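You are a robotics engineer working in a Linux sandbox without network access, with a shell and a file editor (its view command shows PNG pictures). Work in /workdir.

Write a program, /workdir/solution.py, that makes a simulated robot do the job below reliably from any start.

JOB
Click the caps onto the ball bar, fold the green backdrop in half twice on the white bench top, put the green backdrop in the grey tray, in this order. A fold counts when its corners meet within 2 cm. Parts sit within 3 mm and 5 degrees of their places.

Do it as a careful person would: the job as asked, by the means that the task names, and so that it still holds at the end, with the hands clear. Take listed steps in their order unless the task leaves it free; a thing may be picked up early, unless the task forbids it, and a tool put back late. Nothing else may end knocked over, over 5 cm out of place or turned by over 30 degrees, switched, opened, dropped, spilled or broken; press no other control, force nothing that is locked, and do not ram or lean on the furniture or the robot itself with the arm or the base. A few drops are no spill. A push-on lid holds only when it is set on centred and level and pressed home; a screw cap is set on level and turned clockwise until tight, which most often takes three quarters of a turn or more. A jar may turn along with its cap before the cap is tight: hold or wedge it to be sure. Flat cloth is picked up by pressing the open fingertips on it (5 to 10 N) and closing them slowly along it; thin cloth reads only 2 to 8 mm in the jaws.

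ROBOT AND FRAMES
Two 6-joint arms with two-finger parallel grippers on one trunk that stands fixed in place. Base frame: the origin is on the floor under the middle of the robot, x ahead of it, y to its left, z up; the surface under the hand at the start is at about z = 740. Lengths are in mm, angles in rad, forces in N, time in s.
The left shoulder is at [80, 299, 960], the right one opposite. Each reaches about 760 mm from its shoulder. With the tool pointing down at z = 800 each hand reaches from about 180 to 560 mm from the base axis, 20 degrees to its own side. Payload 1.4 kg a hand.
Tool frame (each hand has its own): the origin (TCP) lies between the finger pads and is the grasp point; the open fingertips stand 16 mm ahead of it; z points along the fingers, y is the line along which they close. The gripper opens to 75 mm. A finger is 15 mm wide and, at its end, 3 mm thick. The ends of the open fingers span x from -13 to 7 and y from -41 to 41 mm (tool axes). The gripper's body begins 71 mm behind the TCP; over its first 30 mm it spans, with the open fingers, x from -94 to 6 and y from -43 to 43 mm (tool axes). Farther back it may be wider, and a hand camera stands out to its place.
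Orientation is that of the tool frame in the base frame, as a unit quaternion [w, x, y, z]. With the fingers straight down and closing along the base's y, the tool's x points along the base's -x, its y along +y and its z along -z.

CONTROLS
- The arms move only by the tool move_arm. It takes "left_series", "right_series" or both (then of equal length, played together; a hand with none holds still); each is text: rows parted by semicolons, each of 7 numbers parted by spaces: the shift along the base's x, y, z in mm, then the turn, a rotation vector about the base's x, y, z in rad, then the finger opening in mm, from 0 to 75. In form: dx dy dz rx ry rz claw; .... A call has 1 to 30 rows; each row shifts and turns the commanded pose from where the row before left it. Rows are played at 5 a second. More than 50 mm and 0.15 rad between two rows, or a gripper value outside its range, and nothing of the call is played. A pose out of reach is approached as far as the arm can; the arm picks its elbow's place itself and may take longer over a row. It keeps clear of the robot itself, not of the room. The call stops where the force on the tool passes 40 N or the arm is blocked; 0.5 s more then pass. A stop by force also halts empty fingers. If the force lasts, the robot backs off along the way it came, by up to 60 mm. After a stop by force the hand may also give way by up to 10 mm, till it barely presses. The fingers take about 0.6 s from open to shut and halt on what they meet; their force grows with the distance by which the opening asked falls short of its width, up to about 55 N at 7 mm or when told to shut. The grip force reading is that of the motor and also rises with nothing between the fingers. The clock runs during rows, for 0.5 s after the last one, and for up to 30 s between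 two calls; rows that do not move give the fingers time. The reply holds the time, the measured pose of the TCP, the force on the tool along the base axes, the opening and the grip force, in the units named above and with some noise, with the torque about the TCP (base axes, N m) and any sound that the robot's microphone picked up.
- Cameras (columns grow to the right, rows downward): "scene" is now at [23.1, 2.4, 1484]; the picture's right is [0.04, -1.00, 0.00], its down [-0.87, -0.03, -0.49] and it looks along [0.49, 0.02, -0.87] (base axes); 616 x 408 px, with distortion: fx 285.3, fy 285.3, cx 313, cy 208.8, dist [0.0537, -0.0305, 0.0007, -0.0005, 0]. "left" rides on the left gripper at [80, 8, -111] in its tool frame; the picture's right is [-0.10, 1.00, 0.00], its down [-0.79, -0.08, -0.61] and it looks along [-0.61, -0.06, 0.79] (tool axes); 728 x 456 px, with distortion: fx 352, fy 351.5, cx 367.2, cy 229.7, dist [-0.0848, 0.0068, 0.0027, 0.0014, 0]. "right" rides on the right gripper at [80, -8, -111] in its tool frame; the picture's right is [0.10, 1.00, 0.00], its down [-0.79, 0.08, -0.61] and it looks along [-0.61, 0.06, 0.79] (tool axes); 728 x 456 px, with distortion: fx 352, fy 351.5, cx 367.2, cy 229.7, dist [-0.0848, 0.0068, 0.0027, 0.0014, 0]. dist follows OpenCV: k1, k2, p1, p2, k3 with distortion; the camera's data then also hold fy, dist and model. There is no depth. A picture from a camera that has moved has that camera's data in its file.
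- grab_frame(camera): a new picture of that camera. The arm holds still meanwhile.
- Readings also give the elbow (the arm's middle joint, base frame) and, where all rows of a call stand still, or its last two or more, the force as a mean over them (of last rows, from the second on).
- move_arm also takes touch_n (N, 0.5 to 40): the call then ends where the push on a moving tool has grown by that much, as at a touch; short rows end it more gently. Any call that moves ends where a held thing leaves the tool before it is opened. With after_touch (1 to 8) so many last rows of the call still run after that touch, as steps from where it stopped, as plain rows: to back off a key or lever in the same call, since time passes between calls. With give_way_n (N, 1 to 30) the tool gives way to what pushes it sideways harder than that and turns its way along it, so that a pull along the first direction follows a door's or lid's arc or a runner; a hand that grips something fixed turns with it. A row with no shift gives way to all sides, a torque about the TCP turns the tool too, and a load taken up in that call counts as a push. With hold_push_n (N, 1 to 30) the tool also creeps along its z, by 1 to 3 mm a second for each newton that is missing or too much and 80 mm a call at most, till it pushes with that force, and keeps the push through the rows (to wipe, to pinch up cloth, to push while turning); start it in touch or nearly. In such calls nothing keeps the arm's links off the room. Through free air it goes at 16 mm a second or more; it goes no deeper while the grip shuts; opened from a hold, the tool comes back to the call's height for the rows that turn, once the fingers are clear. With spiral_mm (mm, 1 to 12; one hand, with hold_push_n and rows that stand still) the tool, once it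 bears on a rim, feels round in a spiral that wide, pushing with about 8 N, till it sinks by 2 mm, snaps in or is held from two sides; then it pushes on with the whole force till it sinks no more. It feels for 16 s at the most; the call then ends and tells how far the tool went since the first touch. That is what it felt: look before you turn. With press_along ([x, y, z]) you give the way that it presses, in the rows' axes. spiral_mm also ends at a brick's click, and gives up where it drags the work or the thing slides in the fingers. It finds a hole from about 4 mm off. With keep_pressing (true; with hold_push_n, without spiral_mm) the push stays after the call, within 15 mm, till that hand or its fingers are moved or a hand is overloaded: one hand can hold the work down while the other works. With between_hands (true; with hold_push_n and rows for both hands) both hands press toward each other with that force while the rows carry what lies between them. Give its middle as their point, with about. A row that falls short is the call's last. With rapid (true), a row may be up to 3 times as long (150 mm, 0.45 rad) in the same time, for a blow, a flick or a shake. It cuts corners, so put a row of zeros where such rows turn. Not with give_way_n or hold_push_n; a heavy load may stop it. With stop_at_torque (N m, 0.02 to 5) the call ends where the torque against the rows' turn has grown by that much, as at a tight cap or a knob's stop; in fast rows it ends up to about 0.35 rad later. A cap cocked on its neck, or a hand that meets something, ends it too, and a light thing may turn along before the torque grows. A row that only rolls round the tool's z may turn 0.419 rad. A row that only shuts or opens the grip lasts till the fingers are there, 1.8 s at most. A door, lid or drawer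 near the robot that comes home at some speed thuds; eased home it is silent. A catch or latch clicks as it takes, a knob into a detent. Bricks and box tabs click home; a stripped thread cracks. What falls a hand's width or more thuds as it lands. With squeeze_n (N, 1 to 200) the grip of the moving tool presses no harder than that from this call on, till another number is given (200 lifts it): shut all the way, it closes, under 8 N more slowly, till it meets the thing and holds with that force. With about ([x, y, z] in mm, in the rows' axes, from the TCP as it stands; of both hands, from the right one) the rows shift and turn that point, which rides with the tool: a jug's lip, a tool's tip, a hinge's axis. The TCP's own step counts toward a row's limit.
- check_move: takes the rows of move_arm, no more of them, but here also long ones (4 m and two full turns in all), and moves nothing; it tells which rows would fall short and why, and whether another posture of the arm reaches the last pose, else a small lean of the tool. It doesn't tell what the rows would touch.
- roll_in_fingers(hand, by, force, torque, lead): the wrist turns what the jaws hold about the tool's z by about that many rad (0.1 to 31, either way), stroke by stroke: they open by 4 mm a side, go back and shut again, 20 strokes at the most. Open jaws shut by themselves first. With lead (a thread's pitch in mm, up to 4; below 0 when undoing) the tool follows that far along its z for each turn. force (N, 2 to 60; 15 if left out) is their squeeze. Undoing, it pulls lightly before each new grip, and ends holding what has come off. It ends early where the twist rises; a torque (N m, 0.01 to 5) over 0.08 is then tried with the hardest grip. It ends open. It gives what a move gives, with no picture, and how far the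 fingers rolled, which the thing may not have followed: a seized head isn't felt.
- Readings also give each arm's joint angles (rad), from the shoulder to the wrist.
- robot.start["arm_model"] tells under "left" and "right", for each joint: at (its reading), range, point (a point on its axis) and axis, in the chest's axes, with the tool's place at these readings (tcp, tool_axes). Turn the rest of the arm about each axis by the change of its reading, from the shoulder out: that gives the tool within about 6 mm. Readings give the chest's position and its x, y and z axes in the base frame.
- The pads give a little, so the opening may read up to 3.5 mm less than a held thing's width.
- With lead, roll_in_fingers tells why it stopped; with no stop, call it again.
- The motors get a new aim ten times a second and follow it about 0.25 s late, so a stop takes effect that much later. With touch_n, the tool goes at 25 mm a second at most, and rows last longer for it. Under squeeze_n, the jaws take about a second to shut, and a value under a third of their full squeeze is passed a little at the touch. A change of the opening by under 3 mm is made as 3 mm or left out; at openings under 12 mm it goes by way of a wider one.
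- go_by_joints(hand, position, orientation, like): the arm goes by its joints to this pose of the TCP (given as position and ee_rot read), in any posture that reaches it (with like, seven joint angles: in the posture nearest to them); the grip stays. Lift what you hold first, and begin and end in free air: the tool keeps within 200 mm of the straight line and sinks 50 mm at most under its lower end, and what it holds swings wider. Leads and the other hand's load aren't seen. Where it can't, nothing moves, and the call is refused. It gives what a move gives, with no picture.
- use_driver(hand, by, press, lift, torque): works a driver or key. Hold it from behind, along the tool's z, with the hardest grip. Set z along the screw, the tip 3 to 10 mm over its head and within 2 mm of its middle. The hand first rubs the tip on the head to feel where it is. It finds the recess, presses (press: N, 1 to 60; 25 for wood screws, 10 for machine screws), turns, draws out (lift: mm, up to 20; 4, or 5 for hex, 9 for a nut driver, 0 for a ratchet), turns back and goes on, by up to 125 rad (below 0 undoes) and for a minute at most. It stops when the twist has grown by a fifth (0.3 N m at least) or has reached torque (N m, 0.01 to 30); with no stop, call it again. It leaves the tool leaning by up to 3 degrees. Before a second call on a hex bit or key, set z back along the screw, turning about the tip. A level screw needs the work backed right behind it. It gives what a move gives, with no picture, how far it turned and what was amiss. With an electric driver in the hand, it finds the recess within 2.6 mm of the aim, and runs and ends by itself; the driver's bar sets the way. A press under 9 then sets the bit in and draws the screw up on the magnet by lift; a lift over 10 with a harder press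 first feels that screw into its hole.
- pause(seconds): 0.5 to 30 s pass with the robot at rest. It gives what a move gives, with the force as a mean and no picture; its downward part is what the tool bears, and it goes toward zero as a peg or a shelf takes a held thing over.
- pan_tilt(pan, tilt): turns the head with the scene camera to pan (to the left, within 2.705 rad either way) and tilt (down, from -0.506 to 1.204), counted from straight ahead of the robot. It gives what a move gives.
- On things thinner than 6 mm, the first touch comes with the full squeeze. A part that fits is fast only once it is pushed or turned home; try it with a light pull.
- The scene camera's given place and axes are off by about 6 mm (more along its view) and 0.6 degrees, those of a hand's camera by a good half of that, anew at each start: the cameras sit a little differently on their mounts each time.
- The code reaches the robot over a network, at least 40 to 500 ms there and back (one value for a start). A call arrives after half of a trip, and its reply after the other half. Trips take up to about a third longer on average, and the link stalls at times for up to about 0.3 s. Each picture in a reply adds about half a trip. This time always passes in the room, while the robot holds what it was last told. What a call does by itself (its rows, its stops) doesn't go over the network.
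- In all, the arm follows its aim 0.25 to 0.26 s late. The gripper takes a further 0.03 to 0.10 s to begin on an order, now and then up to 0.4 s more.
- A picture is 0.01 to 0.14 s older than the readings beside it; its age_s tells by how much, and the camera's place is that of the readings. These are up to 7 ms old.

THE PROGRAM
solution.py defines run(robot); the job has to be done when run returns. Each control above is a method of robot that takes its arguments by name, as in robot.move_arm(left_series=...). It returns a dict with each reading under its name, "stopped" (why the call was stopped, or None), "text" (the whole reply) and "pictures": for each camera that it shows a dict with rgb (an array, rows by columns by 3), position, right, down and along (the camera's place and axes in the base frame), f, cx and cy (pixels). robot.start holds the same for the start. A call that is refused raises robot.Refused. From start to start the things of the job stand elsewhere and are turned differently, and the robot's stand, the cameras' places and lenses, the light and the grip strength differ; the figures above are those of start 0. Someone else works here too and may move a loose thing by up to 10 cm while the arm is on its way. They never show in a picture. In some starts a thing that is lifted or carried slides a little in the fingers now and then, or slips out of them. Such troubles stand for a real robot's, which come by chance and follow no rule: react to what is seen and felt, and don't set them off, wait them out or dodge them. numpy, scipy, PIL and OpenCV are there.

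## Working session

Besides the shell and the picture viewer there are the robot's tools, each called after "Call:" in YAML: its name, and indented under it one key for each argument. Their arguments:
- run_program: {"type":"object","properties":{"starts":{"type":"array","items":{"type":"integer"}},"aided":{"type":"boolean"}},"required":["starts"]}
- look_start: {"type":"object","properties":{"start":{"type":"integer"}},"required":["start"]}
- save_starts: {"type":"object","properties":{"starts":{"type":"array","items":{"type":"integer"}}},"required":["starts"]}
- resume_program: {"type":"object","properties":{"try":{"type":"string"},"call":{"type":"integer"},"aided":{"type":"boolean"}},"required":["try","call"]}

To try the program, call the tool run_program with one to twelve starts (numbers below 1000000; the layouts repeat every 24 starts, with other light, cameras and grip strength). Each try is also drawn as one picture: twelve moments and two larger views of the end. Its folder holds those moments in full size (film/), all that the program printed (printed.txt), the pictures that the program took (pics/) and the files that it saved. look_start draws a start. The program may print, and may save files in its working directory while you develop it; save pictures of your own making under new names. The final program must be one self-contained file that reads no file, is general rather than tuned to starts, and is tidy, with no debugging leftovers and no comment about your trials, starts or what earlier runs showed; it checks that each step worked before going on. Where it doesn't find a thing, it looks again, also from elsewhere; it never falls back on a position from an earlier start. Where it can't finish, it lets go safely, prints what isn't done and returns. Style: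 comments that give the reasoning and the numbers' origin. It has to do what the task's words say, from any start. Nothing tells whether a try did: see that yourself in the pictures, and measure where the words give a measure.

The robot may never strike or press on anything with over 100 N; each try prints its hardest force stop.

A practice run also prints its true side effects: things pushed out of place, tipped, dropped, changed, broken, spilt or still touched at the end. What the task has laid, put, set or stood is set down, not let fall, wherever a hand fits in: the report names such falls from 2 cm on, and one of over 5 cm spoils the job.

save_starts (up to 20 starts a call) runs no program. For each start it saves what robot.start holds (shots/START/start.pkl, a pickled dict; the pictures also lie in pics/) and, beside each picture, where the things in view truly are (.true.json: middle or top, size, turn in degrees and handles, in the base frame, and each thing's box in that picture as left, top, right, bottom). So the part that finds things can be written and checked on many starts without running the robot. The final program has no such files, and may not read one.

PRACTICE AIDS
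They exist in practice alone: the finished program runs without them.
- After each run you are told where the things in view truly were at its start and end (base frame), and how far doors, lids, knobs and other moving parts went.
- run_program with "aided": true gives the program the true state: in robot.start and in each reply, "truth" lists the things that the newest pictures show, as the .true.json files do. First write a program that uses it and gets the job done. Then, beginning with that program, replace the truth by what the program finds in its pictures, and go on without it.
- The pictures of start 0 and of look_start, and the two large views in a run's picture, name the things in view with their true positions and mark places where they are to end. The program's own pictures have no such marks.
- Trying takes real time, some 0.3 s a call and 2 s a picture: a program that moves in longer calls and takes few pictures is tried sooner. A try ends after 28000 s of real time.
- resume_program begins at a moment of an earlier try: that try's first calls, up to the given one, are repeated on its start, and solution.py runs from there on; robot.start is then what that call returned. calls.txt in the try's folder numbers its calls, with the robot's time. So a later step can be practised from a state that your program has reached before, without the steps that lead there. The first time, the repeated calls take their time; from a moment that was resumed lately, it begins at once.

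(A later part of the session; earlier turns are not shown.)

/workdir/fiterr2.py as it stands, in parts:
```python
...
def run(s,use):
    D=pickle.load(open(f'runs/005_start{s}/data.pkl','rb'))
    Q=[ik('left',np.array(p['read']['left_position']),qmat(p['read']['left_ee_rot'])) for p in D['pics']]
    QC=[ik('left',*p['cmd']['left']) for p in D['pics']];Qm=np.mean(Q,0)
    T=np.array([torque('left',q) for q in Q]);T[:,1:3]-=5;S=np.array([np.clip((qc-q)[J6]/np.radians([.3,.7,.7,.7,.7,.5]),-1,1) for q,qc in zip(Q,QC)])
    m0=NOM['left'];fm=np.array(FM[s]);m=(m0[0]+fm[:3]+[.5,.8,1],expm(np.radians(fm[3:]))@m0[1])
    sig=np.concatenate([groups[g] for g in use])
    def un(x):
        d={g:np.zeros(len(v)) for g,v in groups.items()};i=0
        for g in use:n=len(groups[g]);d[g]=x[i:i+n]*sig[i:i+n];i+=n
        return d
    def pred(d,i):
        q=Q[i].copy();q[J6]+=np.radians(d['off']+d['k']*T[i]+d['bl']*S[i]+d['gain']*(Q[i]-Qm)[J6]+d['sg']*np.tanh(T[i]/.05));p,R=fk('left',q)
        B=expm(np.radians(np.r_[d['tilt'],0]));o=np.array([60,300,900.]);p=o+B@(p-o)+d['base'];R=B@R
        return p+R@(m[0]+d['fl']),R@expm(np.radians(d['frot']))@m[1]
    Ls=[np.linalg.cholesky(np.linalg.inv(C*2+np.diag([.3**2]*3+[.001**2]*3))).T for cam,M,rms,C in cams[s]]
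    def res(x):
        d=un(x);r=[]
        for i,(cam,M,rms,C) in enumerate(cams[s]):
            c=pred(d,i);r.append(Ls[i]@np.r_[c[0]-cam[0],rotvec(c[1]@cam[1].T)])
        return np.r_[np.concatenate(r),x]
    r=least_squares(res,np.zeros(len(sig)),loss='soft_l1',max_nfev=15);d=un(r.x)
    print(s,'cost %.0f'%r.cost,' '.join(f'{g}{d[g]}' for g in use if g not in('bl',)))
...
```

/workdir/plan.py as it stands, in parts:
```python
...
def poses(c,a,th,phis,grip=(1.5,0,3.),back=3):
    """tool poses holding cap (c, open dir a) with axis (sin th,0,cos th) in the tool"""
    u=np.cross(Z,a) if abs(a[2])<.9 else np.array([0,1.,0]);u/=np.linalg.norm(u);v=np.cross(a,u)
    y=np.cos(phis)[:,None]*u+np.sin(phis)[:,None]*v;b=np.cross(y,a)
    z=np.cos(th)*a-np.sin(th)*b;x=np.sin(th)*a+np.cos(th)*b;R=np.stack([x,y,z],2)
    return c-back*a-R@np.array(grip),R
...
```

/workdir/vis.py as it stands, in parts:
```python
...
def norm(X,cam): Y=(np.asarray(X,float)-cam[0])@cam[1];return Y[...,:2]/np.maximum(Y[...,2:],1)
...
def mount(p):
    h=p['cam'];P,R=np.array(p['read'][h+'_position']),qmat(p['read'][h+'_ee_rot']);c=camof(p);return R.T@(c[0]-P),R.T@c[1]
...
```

```bash
mkdir -p /workdir/src; cd /workdir
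cat > src/a_base.py <<'E'
import cv2
import numpy as np
from scipy.spatial.transform import Rotation

# --------------------------------------------------------------------------------------
# Geometry. Lengths are in mm, angles in rad, and a pose is a pair (position, 3x3 axes).
# --------------------------------------------------------------------------------------

BENCH_Z = 740.0
UP = np.array([0.0, 0.0, 1.0])
SIDE = {"left": 1.0, "right": -1.0}
DEG = np.pi / 180


class Failure(Exception):
    """A step of the job cannot be finished."""


def unit(v):
    v = np.asarray(v, float)
    return v / (np.linalg.norm(v, axis=-1, keepdims=True) + 1e-12)


def turn(rotvec):
    return Rotation.from_rotvec(rotvec).as_matrix()


def turn_between(start, end):
    """The rotation vector, in base axes, that takes the axes `start` to `end`."""
    return Rotation.from_matrix(end @ start.T).as_rotvec()


def turn_about(axis, angle):
    c, s = np.cos(angle), np.sin(angle)
    i, j = (axis + 1) % 3, (axis + 2) % 3
    m = np.eye(3)
    m[i, i], m[i, j], m[j, i], m[j, j] = c, -s, s, c
    return m


def level(angle):
    """The horizontal unit vector with this heading."""
    return np.array([np.cos(angle), np.sin(angle), 0.0])


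def heading(v):
    return np.arctan2(v[1], v[0])


def tool_axes(yaw=0.0, lean=0.0, side=0.0):
    """Fingers down and closing along y, then leaned to the left, leaned forward and yawed."""
    return turn_about(2, yaw) @ turn_about(1, -lean) @ turn_about(0, side) @ np.diag([-1.0, 1, -1])


def shifted(pose, step):
    return pose[0] + step, pose[1]


def blend(a, b, t):
    return a[0] + t * (b[0] - a[0]), turn(t * turn_between(a[1], b[1])) @ a[1]


def cylinder(centre, axis, radius, length, count=40):
    """Points on the two end circles of a cylinder."""
    u = unit(np.cross(axis, [0.31, 0.52, 0.8]))
    a = np.linspace(0, 2 * np.pi, count, endpoint=False)[:, None]
    ring = centre + radius * (np.cos(a) * u + np.sin(a) * np.cross(axis, u))
    return np.vstack([ring + axis * length / 2, ring - axis * length / 2])


def grid(*values):
    """All combinations of the values, one to a row."""
    return np.stack(np.meshgrid(*values, indexing="ij"), -1).reshape(-1, len(values)).astype(float)


def slopes(function, x, step):
    """A function's value at x and its Jacobian by forward differences."""
    value = function(x)
    return value, np.array([(function(x + d) - value) / h for d, h in zip(np.diag(step), step)]).T


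# --------------------------------------------------------------------------------------
# Kinematics. The link lengths and joint ranges are those of robot.start["arm_model"];
# its third, fixed joint is left out.
# --------------------------------------------------------------------------------------

UPPER_ARM = 264.0
FOREARM = np.array([245.0, 0.0, 60.0])
WRIST_LINK = 74.0
HAND_LINK = np.array([44.0, 0.0, 166.3])  # wrist centre to TCP, in tool axes
FLANGE_TO_TOOL = np.array([[0, 0, 1.0], [0, 1, 0], [-1, 0, 0]])
JOINT_LOW = np.array([-2.583, -1.536, 0.035, -1.536, 0.035, -2.059])
JOINT_HIGH = np.array([3.019, 2.059, 3.054, 1.536, 3.107, 2.059])
JOINT_MIDDLE = np.array([0.0, 0.4, 1.5, 1.1, 1.57, 0.0])


def arm_root(hand):
    return np.array([60.0, 300.0 * SIDE[hand], 960.0])


def arm_chain(hand, q):
    """A point on each joint's axis, the axes, and the tool's pose."""
    s = SIDE[hand]
    r = turn_about(2, -s * q[0])
    across = r[:, 1]
    shoulder = arm_root(hand) + 20 * r[:, 0]
    r = r @ turn_about(1, q[1])
    elbow = shoulder + UPPER_ARM * r[:, 2]
    r = r @ turn_about(1, q[2] - np.pi / 2)
    pitch = elbow + r @ FOREARM
    r = r @ turn_about(1, q[3])
    wrist = pitch + WRIST_LINK * r[:, 0]
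    tool = r @ turn_about(2, s * (q[4] - np.pi / 2)) @ turn_about(0, -s * q[5]) @ FLANGE_TO_TOOL
    points = np.array([arm_root(hand), shoulder, elbow, pitch, wrist, wrist])
    axes = np.array([-s * UP, across, across, across, s * r[:, 2], -s * tool[:, 2]])
    return points, axes, (wrist + tool @ HAND_LINK, tool)


def forward(hand, q):
    return arm_chain(hand, q)[2]


def inverse(hand, position, axes):
    """Elbow-up joint angles for one pose or many, and the reach left over (mm)."""
    s = SIDE[hand]
    w = position - axes @ HAND_LINK - arm_root(hand)
    azimuth = np.arctan2(w[..., 1], w[..., 0])
    c, n = np.cos(azimuth)[..., None], np.sin(azimuth)[..., None]
    outward = c * axes[..., 0, :] + n * axes[..., 1, :]
    sideways = c * axes[..., 1, :] - n * axes[..., 0, :]
    yaw = np.arcsin(np.clip(sideways[..., 2], -1, 1))
    roll = np.arctan2(sideways[..., 0], sideways[..., 1])
    pitch = np.pi / 2 + np.arctan2(-outward[..., 2], -axes[..., 2, 2])
    u = np.hypot(w[..., 0], w[..., 1]) - 20 - WRIST_LINK * np.cos(pitch)
    v = w[..., 2] + WRIST_LINK * np.sin(pitch)
    a, b = UPPER_ARM, np.linalg.norm(FOREARM)
    bend = np.arccos(np.clip((u * u + v * v - a * a - b * b) / (2 * a * b), -1, 1))
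    shoulder = np.arctan2(u, v) - np.arctan2(b * np.sin(bend), a + b * np.cos(bend))
    elbow = bend + np.arctan2(FOREARM[2], FOREARM[0])
    q = [-s * azimuth, shoulder, elbow, pitch - shoulder - elbow + np.pi / 2, np.pi / 2 + s * yaw, -s * roll]
    return np.stack(q, -1), a + b - np.hypot(u, v)
E
python3 - <<'E'
import pickle,numpy as np
S=pickle.load(open('/workdir/fing.pkl','rb'))+[.5,.8,1]
print(',\n'.join('    '+str(np.round(s,1).ravel().tolist()) for s in S))
E
cat > src/b_vision.py <<'E'


# --------------------------------------------------------------------------------------
# Pictures
# --------------------------------------------------------------------------------------

# Straight pieces of the open left gripper's outline, clockwise as its camera sees them:
# start and end in tool axes, triangulated from pictures of the open and shut fingers.
# The right gripper is its mirror image.
FINGER_OUTLINE = np.array([
    [-38.6, -60.5, -60.6, 6.3, -60.2, -60.9], [7.2, -60.4, -51.3, 7.1, -44.5, -13.1],
    [7.2, -43.1, -8.6, 7.0, -39.4, 13.4], [6.7, -38.9, 15.4, 6.6, -37.0, 14.6],
    [-9.7, -38.4, 17.1, -54.5, -40.1, -38.1], [0.1, -19.1, -68.7, 0.1, 0.9, -68.7],
    [7.1, 7.9, -62.1, 6.2, 25.2, -61.6], [-38.8, 38.0, -29.1, -2.3, 35.8, 10.3],
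    [6.8, 37.4, 14.6, 7.1, 38.8, 14.7], [7.1, 39.5, 12.6, 7.1, 43.4, -8.7],
    [7.2, 44.3, -12.9, 7.4, 58.3, -46.6], [6.9, 59.6, -51.2, 6.7, 59.8, -65.5],
    [3.6, 61.2, -67.4, -33.0, 61.1, -67.4]]).reshape(-1, 2, 3)
# A finger is a tapering plate. For some z: the x of its back edge and its thickness.
# Its front edge is at x = 7 throughout.
FINGER_SECTIONS = [(16, -7, 3), (6, -17, 4.5), (-6, -28, 6), (-20, -41, 10), (-32, -53, 15),
                   (-42, -66, 19), (-52, -94, 24), (-70, -94, 24)]
BLUR_SHRINK = 0.5  # px by which glare from the white bench eats into a dark or red outline


def gripper_parts(opening):
    """Convex pieces, in tool axes, that cover what a hand camera sees of its own gripper."""
    parts = [grid((-60, 6), (-62, 62), (-68, -100))]
    for s in (1, -1):
        for pair in ((0, 2), (2, 5), (5, 7)):
            sections = [FINGER_SECTIONS[i] for i in pair]
            parts.append(np.vstack([grid((max(x, -66), 7.5), s * (opening / 2 + np.array([0, t])), [z])
                                    for z, x, t in sections]))
        parts.append(grid((-30, 7), s * (opening / 2 + np.array([-36, 25])), (-61, -76)))
    return parts


def grown(mask, pixels):
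    disc = cv2.getStructuringElement(cv2.MORPH_ELLIPSE, (2 * pixels + 1,) * 2)
    return cv2.dilate(mask.astype(np.uint8), disc) > 0


class View:
    """One picture with its lens model and the best estimate of the camera's pose."""

    def __init__(self, camera, picture):
        self.camera = camera
        self.rgb = np.asarray(picture["rgb"])
        self.focal = np.array([picture["f"], picture.get("fy", picture["f"])], float)
        self.centre = np.array([picture["cx"], picture["cy"]], float)
        self.dist = np.array(picture.get("dist", np.zeros(5)), float)
        u, _, v = np.linalg.svd(np.array([picture[k] for k in ("right", "down", "along")], float).T)
        self.read_pose = (np.array(picture["position"], float), u @ v)
        self.pose = self.read_pose
        self.hidden = np.zeros(self.rgb.shape[:2], bool)
        r, g, b = cv2.split(cv2.GaussianBlur(self.rgb.astype(np.float32) / 255, (0, 0), 0.8))
        # Each field is high inside the kind of thing it is named for.
        self.field = {"red": r - np.maximum(g, b), "green": g - np.maximum(r, b),
                      "dark": -np.maximum(r, np.maximum(g, b)), "white": np.minimum(r, np.minimum(g, b))}
        # Ratios do not change with the light; the 0.1 keeps grain in black things out.
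        self.red = self.field["red"] > 0.3 * (r + 0.1)
        self.green = self.field["green"] > 0.14 * (g + 0.1)

    def flat(self, points, pose=None):
        """Undistorted image coordinates (x / z, y / z) of points in space."""
        position, axes = self.pose if pose is None else pose
        local = (points - position) @ axes
        return local[..., :2] / np.maximum(local[..., 2:], 1.0)

    def distort(self, flat):
        k1, k2, p1, p2, k3 = self.dist
        x, y = np.moveaxis(flat, -1, 0)
        r = np.minimum(x * x + y * y, 2.0)  # the polynomial folds back outside the picture
        gain = 1 + r * (k1 + r * (k2 + r * k3))
        skew = np.minimum(1, 2.0 / (x * x + y * y + 1e-9))
        bent = np.stack([x * gain + skew * (2 * p1 * x * y + p2 * (3 * x * x + y * y)),
                         y * gain + skew * (2 * p2 * x * y + p1 * (x * x + 3 * y * y))], -1)
        return np.clip(bent * self.focal + self.centre, -5000, 5000)

    def pixels(self, points, pose=None):
        return self.distort(self.flat(points, pose))

    def on_plane(self, pixels, z):
        """Where the rays through these pixels meet the level z."""
        pixels = np.asarray(pixels, float)
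        flat = (pixels - self.centre) / self.focal
        for _ in range(8):
            flat = flat + (pixels - self.distort(flat)) / self.focal
        ray = np.concatenate([flat, np.ones_like(flat[..., :1])], -1) @ self.pose[1].T
        return self.pose[0] + ray * (z - self.pose[0][2]) / np.minimum(ray[..., 2:], -0.02)

    @staticmethod
    def sample(image, pixels, outside):
        """The image's values at the nearest pixels."""
        x, y = np.moveaxis(np.rint(pixels).astype(int), -1, 0)
        inside = (x >= 0) & (y >= 0) & (x < image.shape[1]) & (y < image.shape[0])
        return np.where(inside, image[y * inside, x * inside], outside)

    def sees(self, points):
        return ~self.sample(self.hidden, self.pixels(points), True)

    def cover(self, bodies, pose=None, grow=0):
        """The mask of the pixels that these convex bodies (clouds of points) cover."""
        mask = np.zeros(self.hidden.shape, np.uint8)
        for body in bodies:
            rim = self.outline(body, pose, gap=6, whole=True)[1]
            if len(rim):
                cv2.fillPoly(mask, [np.rint(rim).astype(np.int32)], 1)
        return grown(mask, grow)

    def outline(self, body, pose=None, gap=4, whole=False):
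        """Points along a convex body's silhouette, with their pixels and outward normals."""
        pose = self.pose if pose is None else pose
        depth = (body - pose[0]) @ pose[1][:, 2]
        body, depth = body[depth > 10], depth[depth > 10]
        if len(body) < 3:
            return np.zeros((0, 3)), np.zeros((0, 2)), np.zeros((0, 2))
        flat = self.flat(body, pose)
        hull = cv2.convexHull(flat.astype(np.float32), returnPoints=False)[:, 0]
        a, b = hull, np.roll(hull, -1)
        run = np.r_[0, np.cumsum(np.linalg.norm(flat[b] - flat[a], axis=1))]
        spots = np.linspace(0, run[-1], int(min(run[-1] * self.focal[0] / gap, 500)) + 8, endpoint=False)
        if whole:
            spots = np.union1d(spots, run[:-1])
        k = np.clip(np.searchsorted(run, spots, "right") - 1, 0, len(a) - 1)
        a, b, t = a[k], b[k], (spots - run[k]) / (run[k + 1] - run[k] + 1e-12)
        t = t * depth[a] / (t * depth[a] + (1 - t) * depth[b])
        points = body[a] + t[:, None] * (body[b] - body[a])
        here = self.flat(points, pose)
        pixels = self.distort(here)
        tangent = unit(self.distort(here + 1e-3 * unit(flat[b] - flat[a])) - pixels)
        return points, pixels, tangent[:, ::-1] * [1, -1]

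    def find_edges(self, kind, pixels, normals, reach, hidden):
        """The steepest fall of a field along each normal: its pixel, and the fall over 2 px."""
        if not len(pixels):
            return pixels, np.zeros(0)
        steps = np.arange(-reach - 1.5, reach + 1.6, 0.5)
        spots = (pixels[:, None] + steps[:, None] * normals[:, None]).astype(np.float32)
        profile = cv2.remap(self.field[kind], spots[..., 0], spots[..., 1], cv2.INTER_LINEAR,
                            borderMode=cv2.BORDER_REPLICATE)
        blind = self.sample(hidden, spots, True)
        fall = np.where(blind[:, :-4] | blind[:, 4:], 0, profile[:, :-4] - profile[:, 4:])
        k, rows = fall[:, 1:-1].argmax(1) + 1, np.arange(len(fall))
        before, peak, after = fall[rows, k - 1], fall[rows, k], fall[rows, k + 1]
        is_peak = (np.minimum(before, after) > 0) & (peak >= np.maximum(before, after))
        offset = steps[k + 2] + is_peak * 0.25 * (before - after) / np.minimum(before - 2 * peak + after, -1e-6)
        return pixels + offset[:, None] * normals, peak * is_peak


def robust_step(misfit, x, prior, step, scale, noise=1.5):
    """Gauss-Newton steps on pixel misfits with Cauchy weights, with a zero-mean prior on x.

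    `prior` is an information matrix. Neighbouring edge points err together, hence a noise
    of 1.5 px although each is found to 0.3 px. Gives x, its information and the misfits.
    """
    for _ in range(3):
        r, jacobian = slopes(misfit, x, step)
        weighted = jacobian.T / (1 + (r / scale) ** 2) / noise ** 2
        information = weighted @ jacobian + prior
        x = x - np.linalg.solve(information, weighted @ r + prior @ x)
    return x, information, misfit(x)


def nudged(pose, x):
    """A pose shifted by x[:3] and turned by x[3:6], both along its parent's axes."""
    return pose[0] + x[:3], turn(x[3:6]) @ pose[1]


POSE_STEP = np.array([0.1] * 3 + [3e-4] * 3)


def nominal_mount(hand):
    """A hand camera's pose in tool axes as the robot reports it."""
    s = SIDE[hand]
    along = unit([-0.6094, -0.0597 * s, 0.7906])
    right = unit(np.cross([-0.7869, -0.0771 * s, -0.6123], along))
    return np.array([80.5, 7.7 * s, -110.8]), np.c_[right, np.cross(along, right), along]


def fit_mount(view):
    """The camera's true pose in tool axes, from the outline of the fully open fingers."""
    s, nominal = SIDE[view.camera], nominal_mount(view.camera)
    ends = FINGER_OUTLINE * [1, s, 1]
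    counts = np.clip(np.linalg.norm(ends[:, 1] - ends[:, 0], axis=1) / 4, 3, 14).astype(int)
    points = np.vstack([np.linspace(a, b, n) for (a, b), n in zip(ends, counts)])
    pixels = view.pixels(points, nominal)
    ahead = view.pixels(points + 0.01 * np.repeat(ends[:, 1] - ends[:, 0], counts, 0), nominal)
    normals = s * unit(ahead - pixels)[:, ::-1] * [1, -1]
    # The mount is some mm off, up to 30 px on the fingers: search before fitting.
    shifts = grid(*[np.arange(-9, 9.1, 1.0)] * 3)
    trial = view.pixels(points - shifts[:, None], nominal)
    contrast = sum(w * view.sample(view.field["dark"], trial - w * 4 * normals, -0.5) for w in (1, -1))
    x = np.r_[shifts[np.clip(contrast, -0.25, 0.25).sum(1).argmax()], 0, 0, 0]
    prior = np.diag(1 / np.array([2.5] * 3 + [0.3 * DEG] * 3) ** 2)
    for reach in (6, 4, 2, 2):
        found, strength = view.find_edges("dark", view.pixels(points, nudged(nominal, x)), normals, reach,
                                          np.zeros_like(view.hidden))

        def misfit(y):
            return (((view.pixels(points, nudged(nominal, y)) - found) * normals).sum(1) + 0.65)[strength > 0.06]

        x, _, r = robust_step(misfit, x, prior, POSE_STEP, reach / 3, noise=0.7)
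    return nudged(nominal, x), np.sum(np.abs(r) < 1) / len(points)


# --------------------------------------------------------------------------------------
# The ball bar and the caps, with sizes measured in calibrated pictures
# --------------------------------------------------------------------------------------

BAR_LENGTH, BAR_WIDTH, BAR_TOP = 260.0, 44.0, BENCH_Z + 17.5
BALL_SPOTS, BALL_RADIUS, BALL_Z = (-105.0, -35.0, 35.0, 105.0), 15.0, BENCH_Z + 46.5
COLLAR_RADIUS, COLLAR_TOP = 16.0, BENCH_Z + 24.0  # the bright disc at the foot of each stem
CAP_RADIUS, CAP_LENGTH = 19.0, 50.0
SEATED_Z = BAR_TOP + CAP_LENGTH / 2


def bar_points(bar, local):
    """Points given along the bar, across it and by height, for a bar pose (x, y, heading)."""
    return np.asarray(local, float) @ turn_about(2, bar[2]).T + [bar[0], bar[1], 0]


def cap_body(centre, axis):
    """A cap's silhouette shape; both of its ends have a small bevel."""
    return np.vstack([cylinder(centre, axis, CAP_RADIUS, CAP_LENGTH - 2.5),
                      cylinder(centre, axis, CAP_RADIUS - 1.2, CAP_LENGTH - 0.5)])


def bar_bodies(bar, eye, capped):
    """(kind, points) for the convex parts of the bar that a camera at `eye` can see."""
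    slab = np.vstack([grid((-a, a), (-b, b), (BENCH_Z, BAR_TOP))
                      for a, b in ((BAR_LENGTH / 2, BAR_WIDTH / 2 - 2), (BAR_LENGTH / 2 - 2, BAR_WIDTH / 2))])
    bodies = [("dark", bar_points(bar, slab))]
    for k, along in enumerate(BALL_SPOTS):
        ball, collar, seat = bar_points(bar, [[along, 0, z] for z in (BALL_Z, COLLAR_TOP - 3, SEATED_Z)])
        if k in capped:
            bodies.append(("red", cap_body(seat, UP)))
            continue
        sight = ball - eye
        near = BALL_RADIUS ** 2 / (sight @ sight)
        bodies.append(("white", cylinder(ball - near * sight, unit(sight), BALL_RADIUS * np.sqrt(1 - near), 0)))
        bodies.append(("collar", cylinder(collar, UP, COLLAR_RADIUS, 6)))
    return bodies


def search_bar(view, poses):
    """How well each bar pose fits: dark between the balls, bright balls, bright bench around."""
    dark = [[x, y, BAR_TOP] for x in (-126, -70, 0, 70, 126) for y in (-15, 15)]
    dark += [[x, y, BAR_TOP - 4] for x in (-105, -35, 35, 105) for y in (-20, 20)]
    around = [[x, y, BENCH_Z + 8] for x in (-110, -70, 0, 70, 110) for y in (-38, 38)]
    around += [[x, y, BENCH_Z + 8] for x in (-146, 146) for y in (-12, 12)]
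    c, s = np.cos(poses[:, 2:]), np.sin(poses[:, 2:])
    value = -view.field["dark"] / np.percentile(-view.field["dark"], 80)
    brightness = np.where(view.red, 1, np.clip((value - 0.35) / 0.35, 0, 1))
    brightness = np.where(view.hidden, 0.5, brightness)
    score = 0
    for local, sign in ((dark, -1), (around, 1), ([[x, 0, BALL_Z] for x in BALL_SPOTS], 1)):
        x, y, z = np.array(local, float).T
        points = np.stack([poses[:, :1] + c * x - s * y, poses[:, 1:2] + s * x + c * y, 0 * c + z], -1)
        score = score + sign * (2 * view.sample(brightness, view.pixels(points), 0.5) - 1).mean(1) / 3
    return score


# --------------------------------------------------------------------------------------
# Self-calibration
# --------------------------------------------------------------------------------------

class Calibration:
    """A Kalman filter over the errors of the readings and the places of fixed landmarks.

    A joint's true angle is its reading plus an offset (up to 4 degrees), a share of its
    travel, and play that depends on which way the motor pulls. Each picture of the bar, or
    of the cloth's corners, measures the camera's true pose and so corrects these.
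    """

    ARM_SPREAD = np.r_[[2.5 * DEG] * 6, [0.6 * DEG] * 6, [0.08 * DEG] * 6, 1.0, 1.0, 2.0]
    USUAL_PLAY = np.array([-0.2, -0.09, -0.02, -0.1, -0.1, -0.07]) * DEG
    INDEX = {"left": np.arange(21), "right": np.arange(21, 42), "scene": np.arange(42, 48),
             "bar": np.arange(48, 51), "cloth": np.arange(51, 59)}
    VIEW_SPREAD = np.array([0.5] * 3 + [0.15 * DEG] * 3)  # what the model leaves unexplained

    def __init__(self):
        spread = np.r_[self.ARM_SPREAD, self.ARM_SPREAD, [5.0] * 3, [0.6 * DEG] * 3, np.ones(11)]
        self.x = np.zeros(len(spread))
        self.cov = np.diag(spread ** 2)
        self.mount = {hand: nominal_mount(hand) for hand in SIDE}

    @property
    def bar(self):
        return self.x[self.INDEX["bar"]]

    def set_landmark(self, name, value, spread):
        i = self.INDEX[name]
        self.x[i] = np.ravel(value)
        self.cov[i, :] = self.cov[:, i] = 0
        self.cov[i, i] = np.square(spread)

    def joint_error(self, hand, q, pull, x=None):
        e = (self.x if x is None else x)[self.INDEX[hand]]
        return e[:6] + e[6:12] * (q - JOINT_MIDDLE) + (e[12:18] + self.USUAL_PLAY) * pull

    def tool_pose(self, hand, q, pull, x=None):
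        position, axes = forward(hand, q + self.joint_error(hand, q, pull, x))
        return position + axes @ (self.x if x is None else x)[self.INDEX[hand][18:]], axes

    def motor_angles(self, hand, pose):
        """The readings at which the tool truly has this pose, and the reach left over."""
        q, spare = inverse(hand, pose[0] - pose[1] @ self.x[self.INDEX[hand][18:]], pose[1])
        return q - self.joint_error(hand, q, 0), spare

    def camera_pose(self, view, x=None):
        if view.camera == "scene":
            e = (self.x if x is None else x)[self.INDEX["scene"]]
            position, axes = view.read_pose
            return position + axes @ e[:3], axes @ turn(e[3:])
        position, axes = self.tool_pose(view.camera, view.q, view.pull, x)
        offset, facing = self.mount[view.camera]
        return position + axes @ offset, axes @ facing

    def local_problem(self, view, landmark):
        """The view's unknowns are its camera's pose and one landmark: their slopes and spread."""
        pose = self.camera_pose(view)
        used = np.r_[self.INDEX[view.camera], self.INDEX[landmark]]

        def local(values):
            x = self.x.copy()
            x[used] = values
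            position, axes = self.camera_pose(view, x)
            return np.r_[position, turn_between(pose[1], axes), x[self.INDEX[landmark]]]

        link = np.zeros((6 + len(self.INDEX[landmark]), len(self.x)))
        link[:, used] = slopes(local, self.x[used], np.full(len(used), 1e-4))[1]
        spread = link @ self.cov @ link.T
        spread[:6, :6] += np.diag(self.VIEW_SPREAD ** 2)
        return pose, link, np.linalg.inv(spread)

    def absorb(self, link, prior, step, information):
        """Carries the solution of a view's local problem over to the whole state."""
        gain = self.cov @ link.T @ prior
        self.x = self.x + gain @ step
        self.cov = self.cov - gain @ (np.linalg.inv(prior) - np.linalg.inv(information)) @ gain.T
        self.cov = (self.cov + self.cov.T) / 2

    def see_bar(self, view, capped=(), unsure=()):
        """Fits the bar's outlines in a view and learns from them. True if they fitted.

        `capped` are the balls with a seated cap; what stands at those in `unsure` is ignored.
        """
        pose, link, prior = self.local_problem(view, "bar")
        bar = self.bar
        ignored = view.hidden | view.cover([cylinder(bar_points(bar, [BALL_SPOTS[k], 0, BALL_Z + 5]), UP, 27, 70)
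                                            for k in unsure], pose)
        not_red = ignored | grown(view.red, 2)

        def edges(x, reach):
            camera, place = nudged(pose, x), bar + x[6:]
            bodies = bar_bodies(place, camera[0], capped)
            covers = [view.cover([body], camera, 2) for _, body in bodies]
            ranges = [np.linalg.norm(body.mean(0) - camera[0]) for _, body in bodies]
            rows = []
            for i, (kind, body) in enumerate(bodies):
                if kind == "collar":
                    continue
                points, pixels, normals = view.outline(body, camera)
                keep = ~view.sample(ignored if kind == "red" else not_red, pixels, True)
                for j, (other, _) in enumerate(bodies):
                    if j not in (0, i) and (i == 0 or other == "collar" or ranges[j] < ranges[i]):
                        keep &= ~view.sample(covers[j], pixels, False)
                if kind == "white":  # a ball stands out only against the dark bar
                    keep &= view.sample(covers[0], pixels + 5 * normals, False)
                points, pixels, normals = points[keep], pixels[keep], normals[keep]
                found, strength = view.find_edges(kind, pixels, normals, reach, ignored if kind == "red" else not_red)
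                local = (points - [place[0], place[1], 0]) @ turn_about(2, place[2])
                rows.append(np.c_[local, found, normals, strength, np.full(len(found), BLUR_SHRINK * (kind != "white")),
                                  np.full(len(found), kind == "red")])
            return np.vstack(rows)

        # Start from the picture shift, within what is still uncertain, that meets most edges.
        rows = edges(np.zeros(9), 1)
        if len(rows) < 30:
            return False
        spread = np.linalg.inv(prior)
        middle = rows[:, :3].mean(0)
        _, move = slopes(lambda x: view.pixels(bar_points(bar + x[6:], middle), nudged(pose, x)), np.zeros(9),
                         np.r_[POSE_STEP, 0.1, 0.1, 3e-4])
        doubt = move @ spread @ move.T
        span = np.clip(3 * np.sqrt(np.diag(doubt)), 4, 70)
        shifts = grid(*[np.arange(-s, s + 1, 2.0) for s in span])
        spots = view.pixels(bar_points(bar, rows[:, :3]), pose) + shifts[:, None]
        sign = np.where(rows[:, 8] > 0, 1, -1)
        fall = 0
        for side in (1, -1):
            probe = spots - 3.5 * side * rows[:, 5:7]
            value = np.where(rows[:, 9] > 0, view.sample(view.field["red"], probe, np.nan),
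                             sign * view.sample(view.field["dark"], probe, np.nan))
            fall = fall + side * np.where(view.sample(view.hidden, probe, True), np.nan, value)
        best = shifts[np.clip(np.nan_to_num(fall), -0.3, 0.3).sum(1).argmax()]
        x = spread @ move.T @ np.linalg.solve(doubt + np.eye(2), best)

        for reach in (9, 6, 4, 2, 2):
            rows = edges(x, reach)
            expected, rows = len(rows), rows[rows[:, 7] > 0.08]
            if len(rows) < 25:
                return False

            def misfit(y):
                gap = view.pixels(bar_points(bar + y[6:], rows[:, :3]), nudged(pose, y)) - rows[:, 3:5]
                return (gap * rows[:, 5:7]).sum(1) - rows[:, 8]

            x, information, r = robust_step(misfit, x, prior, np.r_[POSE_STEP, 0.1, 0.1, 3e-4], reach / 3)
        view.bar_fit = (np.sum(np.abs(r) < 1.2) / expected, x @ prior @ x, expected)  #DEV
        if np.sum(np.abs(r) < 1.2) < 0.6 * expected or x @ prior @ x > 80:
            return False
        self.absorb(link, prior, x, information)
        view.pose = nudged(pose, x)
        return True
E
cat > build.py <<'E'
import glob,sys,re
final='final' in sys.argv
s=''.join(open(f).read() for f in sorted(glob.glob('/workdir/src/[a-y]_*.py')))
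if final:
    s=re.sub(r'(?ms)^[ ]*#DEV\{\n.*?#DEV\}\n','',s)
    s=''.join(l for l in s.splitlines(True) if '#DEV' not in l)
    open('/workdir/solution.py','w').write(s)
else:
    open('/workdir/lib.py','w').write(s)
    ex=[a for a in sys.argv[1:] if a.endswith('.py')]
    if ex or 'dev' in sys.argv: open('/workdir/solution.py','w').write(s+''.join('\n\n'+open(e).read() for e in ex))
E
python3 build.py
cat > t10.py <<'E'
from lib import *
import pickle,time
np.set_printoptions(precision=2,suppress=True,linewidth=170)
def mk(p,cal):
    v=View(p['cam'],p);h=p['cam'];m=nominal_mount(h);R=v.read_pose[1]@m[1].T
    v.q=inverse(h,v.read_pose[0]-R@m[0],R)[0];qc=inverse(h,*p['cmd'][h])[0];v.pull=np.clip((qc-v.q)/(np.array([.3,.7,.7,.7,.7,.5])*DEG),-1,1)
    v.hidden=v.cover(gripper_parts(p['read'][h+'_grip_width']),cal.mount[h],4);v.pose=cal.camera_pose(v);return v
if __name__=='__main__':
  bad=[]
  for s in range(24):
    st=pickle.load(open(f'shots/{s}/start.pkl','rb'))
    bad+=[round(fit_mount(View(h,st['pictures'][h]))[1],2) for h in SIDE]
  print(sorted(bad)[:6])
  cams=pickle.load(open('cams.pkl','rb'))
  for s in(0,1,3):
    D=pickle.load(open(f'runs/005_start{s}/data.pkl','rb'));cal=Calibration()
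    cal.mount['left'],ok=fit_mount(View('left',D['start']['pictures']['left']))
    bar=np.array([t for t in D['start']['truth'] if t['name']=='ball bar'][0]['centre'])
    cal.set_landmark('bar',[bar[0]+4,bar[1]-3,.01],[8,8,.02])
    for i,p in enumerate(D['pics'][:14]):
        v=mk(p,cal);pre=v.pose;t=time.time();ok=cal.see_bar(v);c=cams[s][i][0]
        # error of a bar-relative point 70 mm beside the bar, as the camera would place it
        def err(pose):
            X=np.array([bar[0],bar[1]+100,759.]);Y=pose[0]+pose[1]@(c[1].T@(X-c[0]));return Y-bar_points(cal.bar,[0,100,759])
        print(s,i,ok,np.array(getattr(v,'bar_fit',0)),'pre',err(pre),'post',err(v.pose),turn_between(c[1],v.pose[1])/DEG,'%.1fs'%(time.time()-t))
    print(cal.bar,cal.x[:6]/DEG)
E
python3 t10.py
```

```text
    [-38.6, -60.5, -60.6, 6.3, -60.2, -60.9],
    [7.2, -60.4, -51.3, 7.1, -44.5, -13.1],
    [7.2, -43.1, -8.6, 7.0, -39.4, 13.4],
    [6.7, -38.9, 15.4, 6.6, -37.0, 14.6],
    [-9.7, -38.4, 17.1, -54.5, -40.1, -38.1],
    [0.1, -19.1, -68.7, 0.1, 0.9, -68.7],
    [7.1, 7.9, -62.1, 6.2, 25.2, -61.6],
    [-38.8, 38.0, -29.1, -2.3, 35.8, 10.3],
    [6.8, 37.4, 14.6, 7.1, 38.8, 14.7],
    [7.1, 39.5, 12.6, 7.1, 43.4, -8.7],
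    [7.2, 44.3, -12.9, 7.4, 58.3, -46.6],
    [6.9, 59.6, -51.2, 6.7, 59.8, -65.5],
    [3.6, 61.2, -67.4, -33.0, 61.1, -67.4]
[np.float64(0.94), np.float64(0.95), np.float64(0.95), np.float64(0.95), np.float64(0.95), np.float64(0.96)]
0 0 False [  0.56   5.28 130.  ] pre [9.81 3.08 4.65] post [9.81 3.08 4.65] [ 0.6  -3.35 -0.9 ] 0.1s
0 1 True [  0.92   0.54 204.  ] pre [11.92 -7.23  2.51] post [ 1.58 -0.54 -4.22] [-0.61 -1.4   0.59] 0.2s
0 2 True [  0.96   7.98 147.  ] pre [  7.91  -0.27 -10.18] post [ 0.66  0.37 -1.49] [-0.67 -0.56 -0.2 ] 0.1s
0 3 True [  0.98   0.99 119.  ] pre [ 3.35  0.82 -1.44] post [ 0.99  0.26 -2.14] [-0.05  0.    0.34] 0.1s
0 4 True [  0.93   0.81 132.  ] pre [ 1.01 -0.32 -1.55] post [ 0.91  0.34 -0.69] [-0.19 -0.36  0.18] 0.1s
0 5 True [  0.98   0.69 165.  ] pre [ 1.8   1.04 -0.31] post [ 0.07 -0.16 -0.55] [-0.33 -0.05  0.47] 0.1s
0 6 True [  0.81   0.69 196.  ] pre [-0.16 -0.3  -0.64] post [ 0.19 -0.26 -0.95] [-0.36  0.1   0.5 ] 0.1s
0 7 True [  0.98   6.46 104.  ] pre [ 4.13 -1.89 -0.62] post [ 0.42  0.15 -0.22] [0.12 0.14 0.55] 0.1s
0 8 True [  0.99   0.22 120.  ] pre [ 0.36  0.32 -0.15] post [ 0.24  0.2  -0.44] [0.03 0.02 0.54] 0.1s
0 9 True [  0.95   2.3  132.  ] pre [ 1.37 -1.39 -0.57] post [ 0.09  0.03 -0.41] [-0.08  0.14  0.52] 0.1s
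0 10 True [  0.98   1.78 144.  ] pre [ 0.37  0.8  -0.66] post [ 0.21  0.18 -0.53] [-0.22 -0.27  0.39] 0.1s
0 11 True [  0.87   1.76 190.  ] pre [-0.5  -0.32  0.16] post [-0.53  0.37  1.14] [0.25 0.16 0.69] 0.1s
0 12 True [  0.82   0.38 174.  ] pre [-0.36  0.43  0.54] post [-0.19  0.38  0.45] [0.13 0.01 0.81] 0.1s
0 13 True [  0.96   0.59 190.  ] pre [ 1.51 -0.28 -0.71] post [ 0.42  0.05 -1.26] [0.06 0.08 0.66] 0.1s
[369.78 288.74   0.01] [-0.07 -0.24  0.28  2.87 -0.11  1.51]
1 0 True [  0.86   3.02 116.  ] pre [1.69 1.52 4.59] post [-7.38  2.21  9.67] [1.66 0.84 0.11] 0.1s
1 1 False [  0.54  11.95 129.  ] pre [-9.11  1.41 12.32] post [-9.11  1.41 12.32] [ 1.89  0.35 -0.14] 0.1s
1 2 True [  0.82  18.91 200.  ] pre [-7.36 -5.5  15.89] post [-1.53  0.46  4.48] [ 0.88  0.68 -0.86] 0.1s
1 3 True [  0.99   2.67 150.  ] pre [-4.82  1.08 -0.56] post [-0.34 -0.73  0.86] [-0.    0.27 -0.32] 0.1s
1 4 True [  0.98   7.13 133.  ] pre [0.3  3.01 6.27] post [-0.19 -0.63  3.74] [ 1.3  -0.25 -0.45] 0.1s
1 5 True [  0.98   3.24 116.  ] pre [ 1.79 -2.24  1.82] post [-1.68 -0.59  1.33] [-0.03  0.41  0.12] 0.1s
1 6 True [  0.96   2.44 212.  ] pre [0.7  0.54 2.59] post [-0.74 -0.18  2.16] [ 0.65 -0.22 -0.03] 0.1s
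1 7 True [  0.78   2.07 180.  ] pre [-1.77  0.61  2.66] post [-1.32  0.39  2.71] [ 0.47  0.27 -0.05] 0.1s
1 8 True [ 0.97  2.64 96.  ] pre [1.99 0.53 2.19] post [-0.16 -0.22  1.11] [ 0.4  -0.08  0.26] 0.1s
1 9 True [ 0.99  1.83 86.  ] pre [ 1.03 -0.78  1.05] post [-0.84 -0.03  0.9 ] [0.04 0.18 0.4 ] 0.1s
1 10 True [  0.98   1.62 156.  ] pre [-2.4  -0.34  1.39] post [-0.22 -0.15  1.13] [0.28 0.12 0.12] 0.1s
1 11 True [  0.98   3.15 152.  ] pre [-1.02  1.24  0.96] post [ 0.05 -0.02  0.51] [ 0.2  -0.    0.06] 0.1s
1 12 True [  0.96   5.81 141.  ] pre [ 0.45 -0.49  1.5 ] post [-0.92  0.99  2.75] [ 0.59 -0.02  0.3 ] 0.1s
1 13 True [  0.97   1.45 140.  ] pre [-0.35  0.95  1.38] post [-0.5   0.05  0.54] [0.25 0.22 0.29] 0.1s
[429.73 290.88   0.  ] [-0.38 -0.56  0.59  0.76  0.02  0.59]
3 0 False [  0.58   2.44 121.  ] pre [9.47 2.02 7.39] post [9.47 2.02 7.39] [ 0.16 -2.69 -2.03] 0.1s
3 1 True [  0.65   3.45 126.  ] pre [ 8.47 -3.71  1.08] post [  7.6   -6.44 -16.89] [-3.77 -2.65  0.61] 0.2s
3 2 True [  0.88  29.4  147.  ] pre [-13.92 -14.23 -42.7 ] post [-2.12  2.36 -8.1 ] [-0.47  1.7  -0.49] 0.1s
3 3 True [  0.93  11.36 197.  ] pre [ -0.63  -2.31 -11.09] post [ 1.96 -0.22 -3.71] [ 0.26  0.27 -0.67] 0.1s
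3 4 True [  0.89  12.46 151.  ] pre [-5.35  0.95 -7.99] post [-1.14  1.96 -1.35] [ 0.33  0.16 -0.11] 0.1s
3 5 True [  0.97   3.13 132.  ] pre [-0.15 -1.27 -2.04] post [ 0.78  0.06 -1.47] [ 0.13 -0.15 -0.39] 0.1s
3 6 True [  0.94   0.76 126.  ] pre [-1.22  0.45 -1.46] post [-0.31  0.36 -0.12] [ 0.19  0.06 -0.04] 0.1s
3 7 True [  0.98  11.57 164.  ] pre [ 4.92  3.95 -3.22] post [-0.41  0.32 -1.57] [-0.22 -0.13  0.39] 0.1s
3 8 True [  0.7    4.99 209.  ] pre [ 1.12 -1.52 -1.21] post [-0.37 -0.08 -0.36] [-0.31  0.13  0.06] 0.1s
3 9 True [  0.97   7.45 109.  ] pre [ 3.02 -1.84 -2.07] post [ 0.03  0.14 -0.64] [-0.02  0.28  0.1 ] 0.1s
3 10 True [  0.94   2.2  121.  ] pre [ 1.66  0.05 -1.31] post [ 0.2   0.63 -1.53] [0.09 0.14 0.16] 0.1s
3 11 True [  0.95   1.83 129.  ] pre [ 0.79 -0.47 -1.57] post [-0.57  0.44 -1.07] [-0.32 -0.01  0.24] 0.1s
3 12 True [  0.97   3.34 153.  ] pre [-1.8   0.18 -1.81] post [-0.28  0.11  0.06] [0.11 0.   0.07] 0.1s
3 13 True [  1.     1.78 136.  ] pre [ 0.62 -1.85 -0.9 ] post [-0.07  0.05 -0.12] [0.21 0.1  0.02] 0.1s
[431.73 389.12   0.  ] [ 0.79  0.32 -0.17  0.72  2.12  2.79]
```

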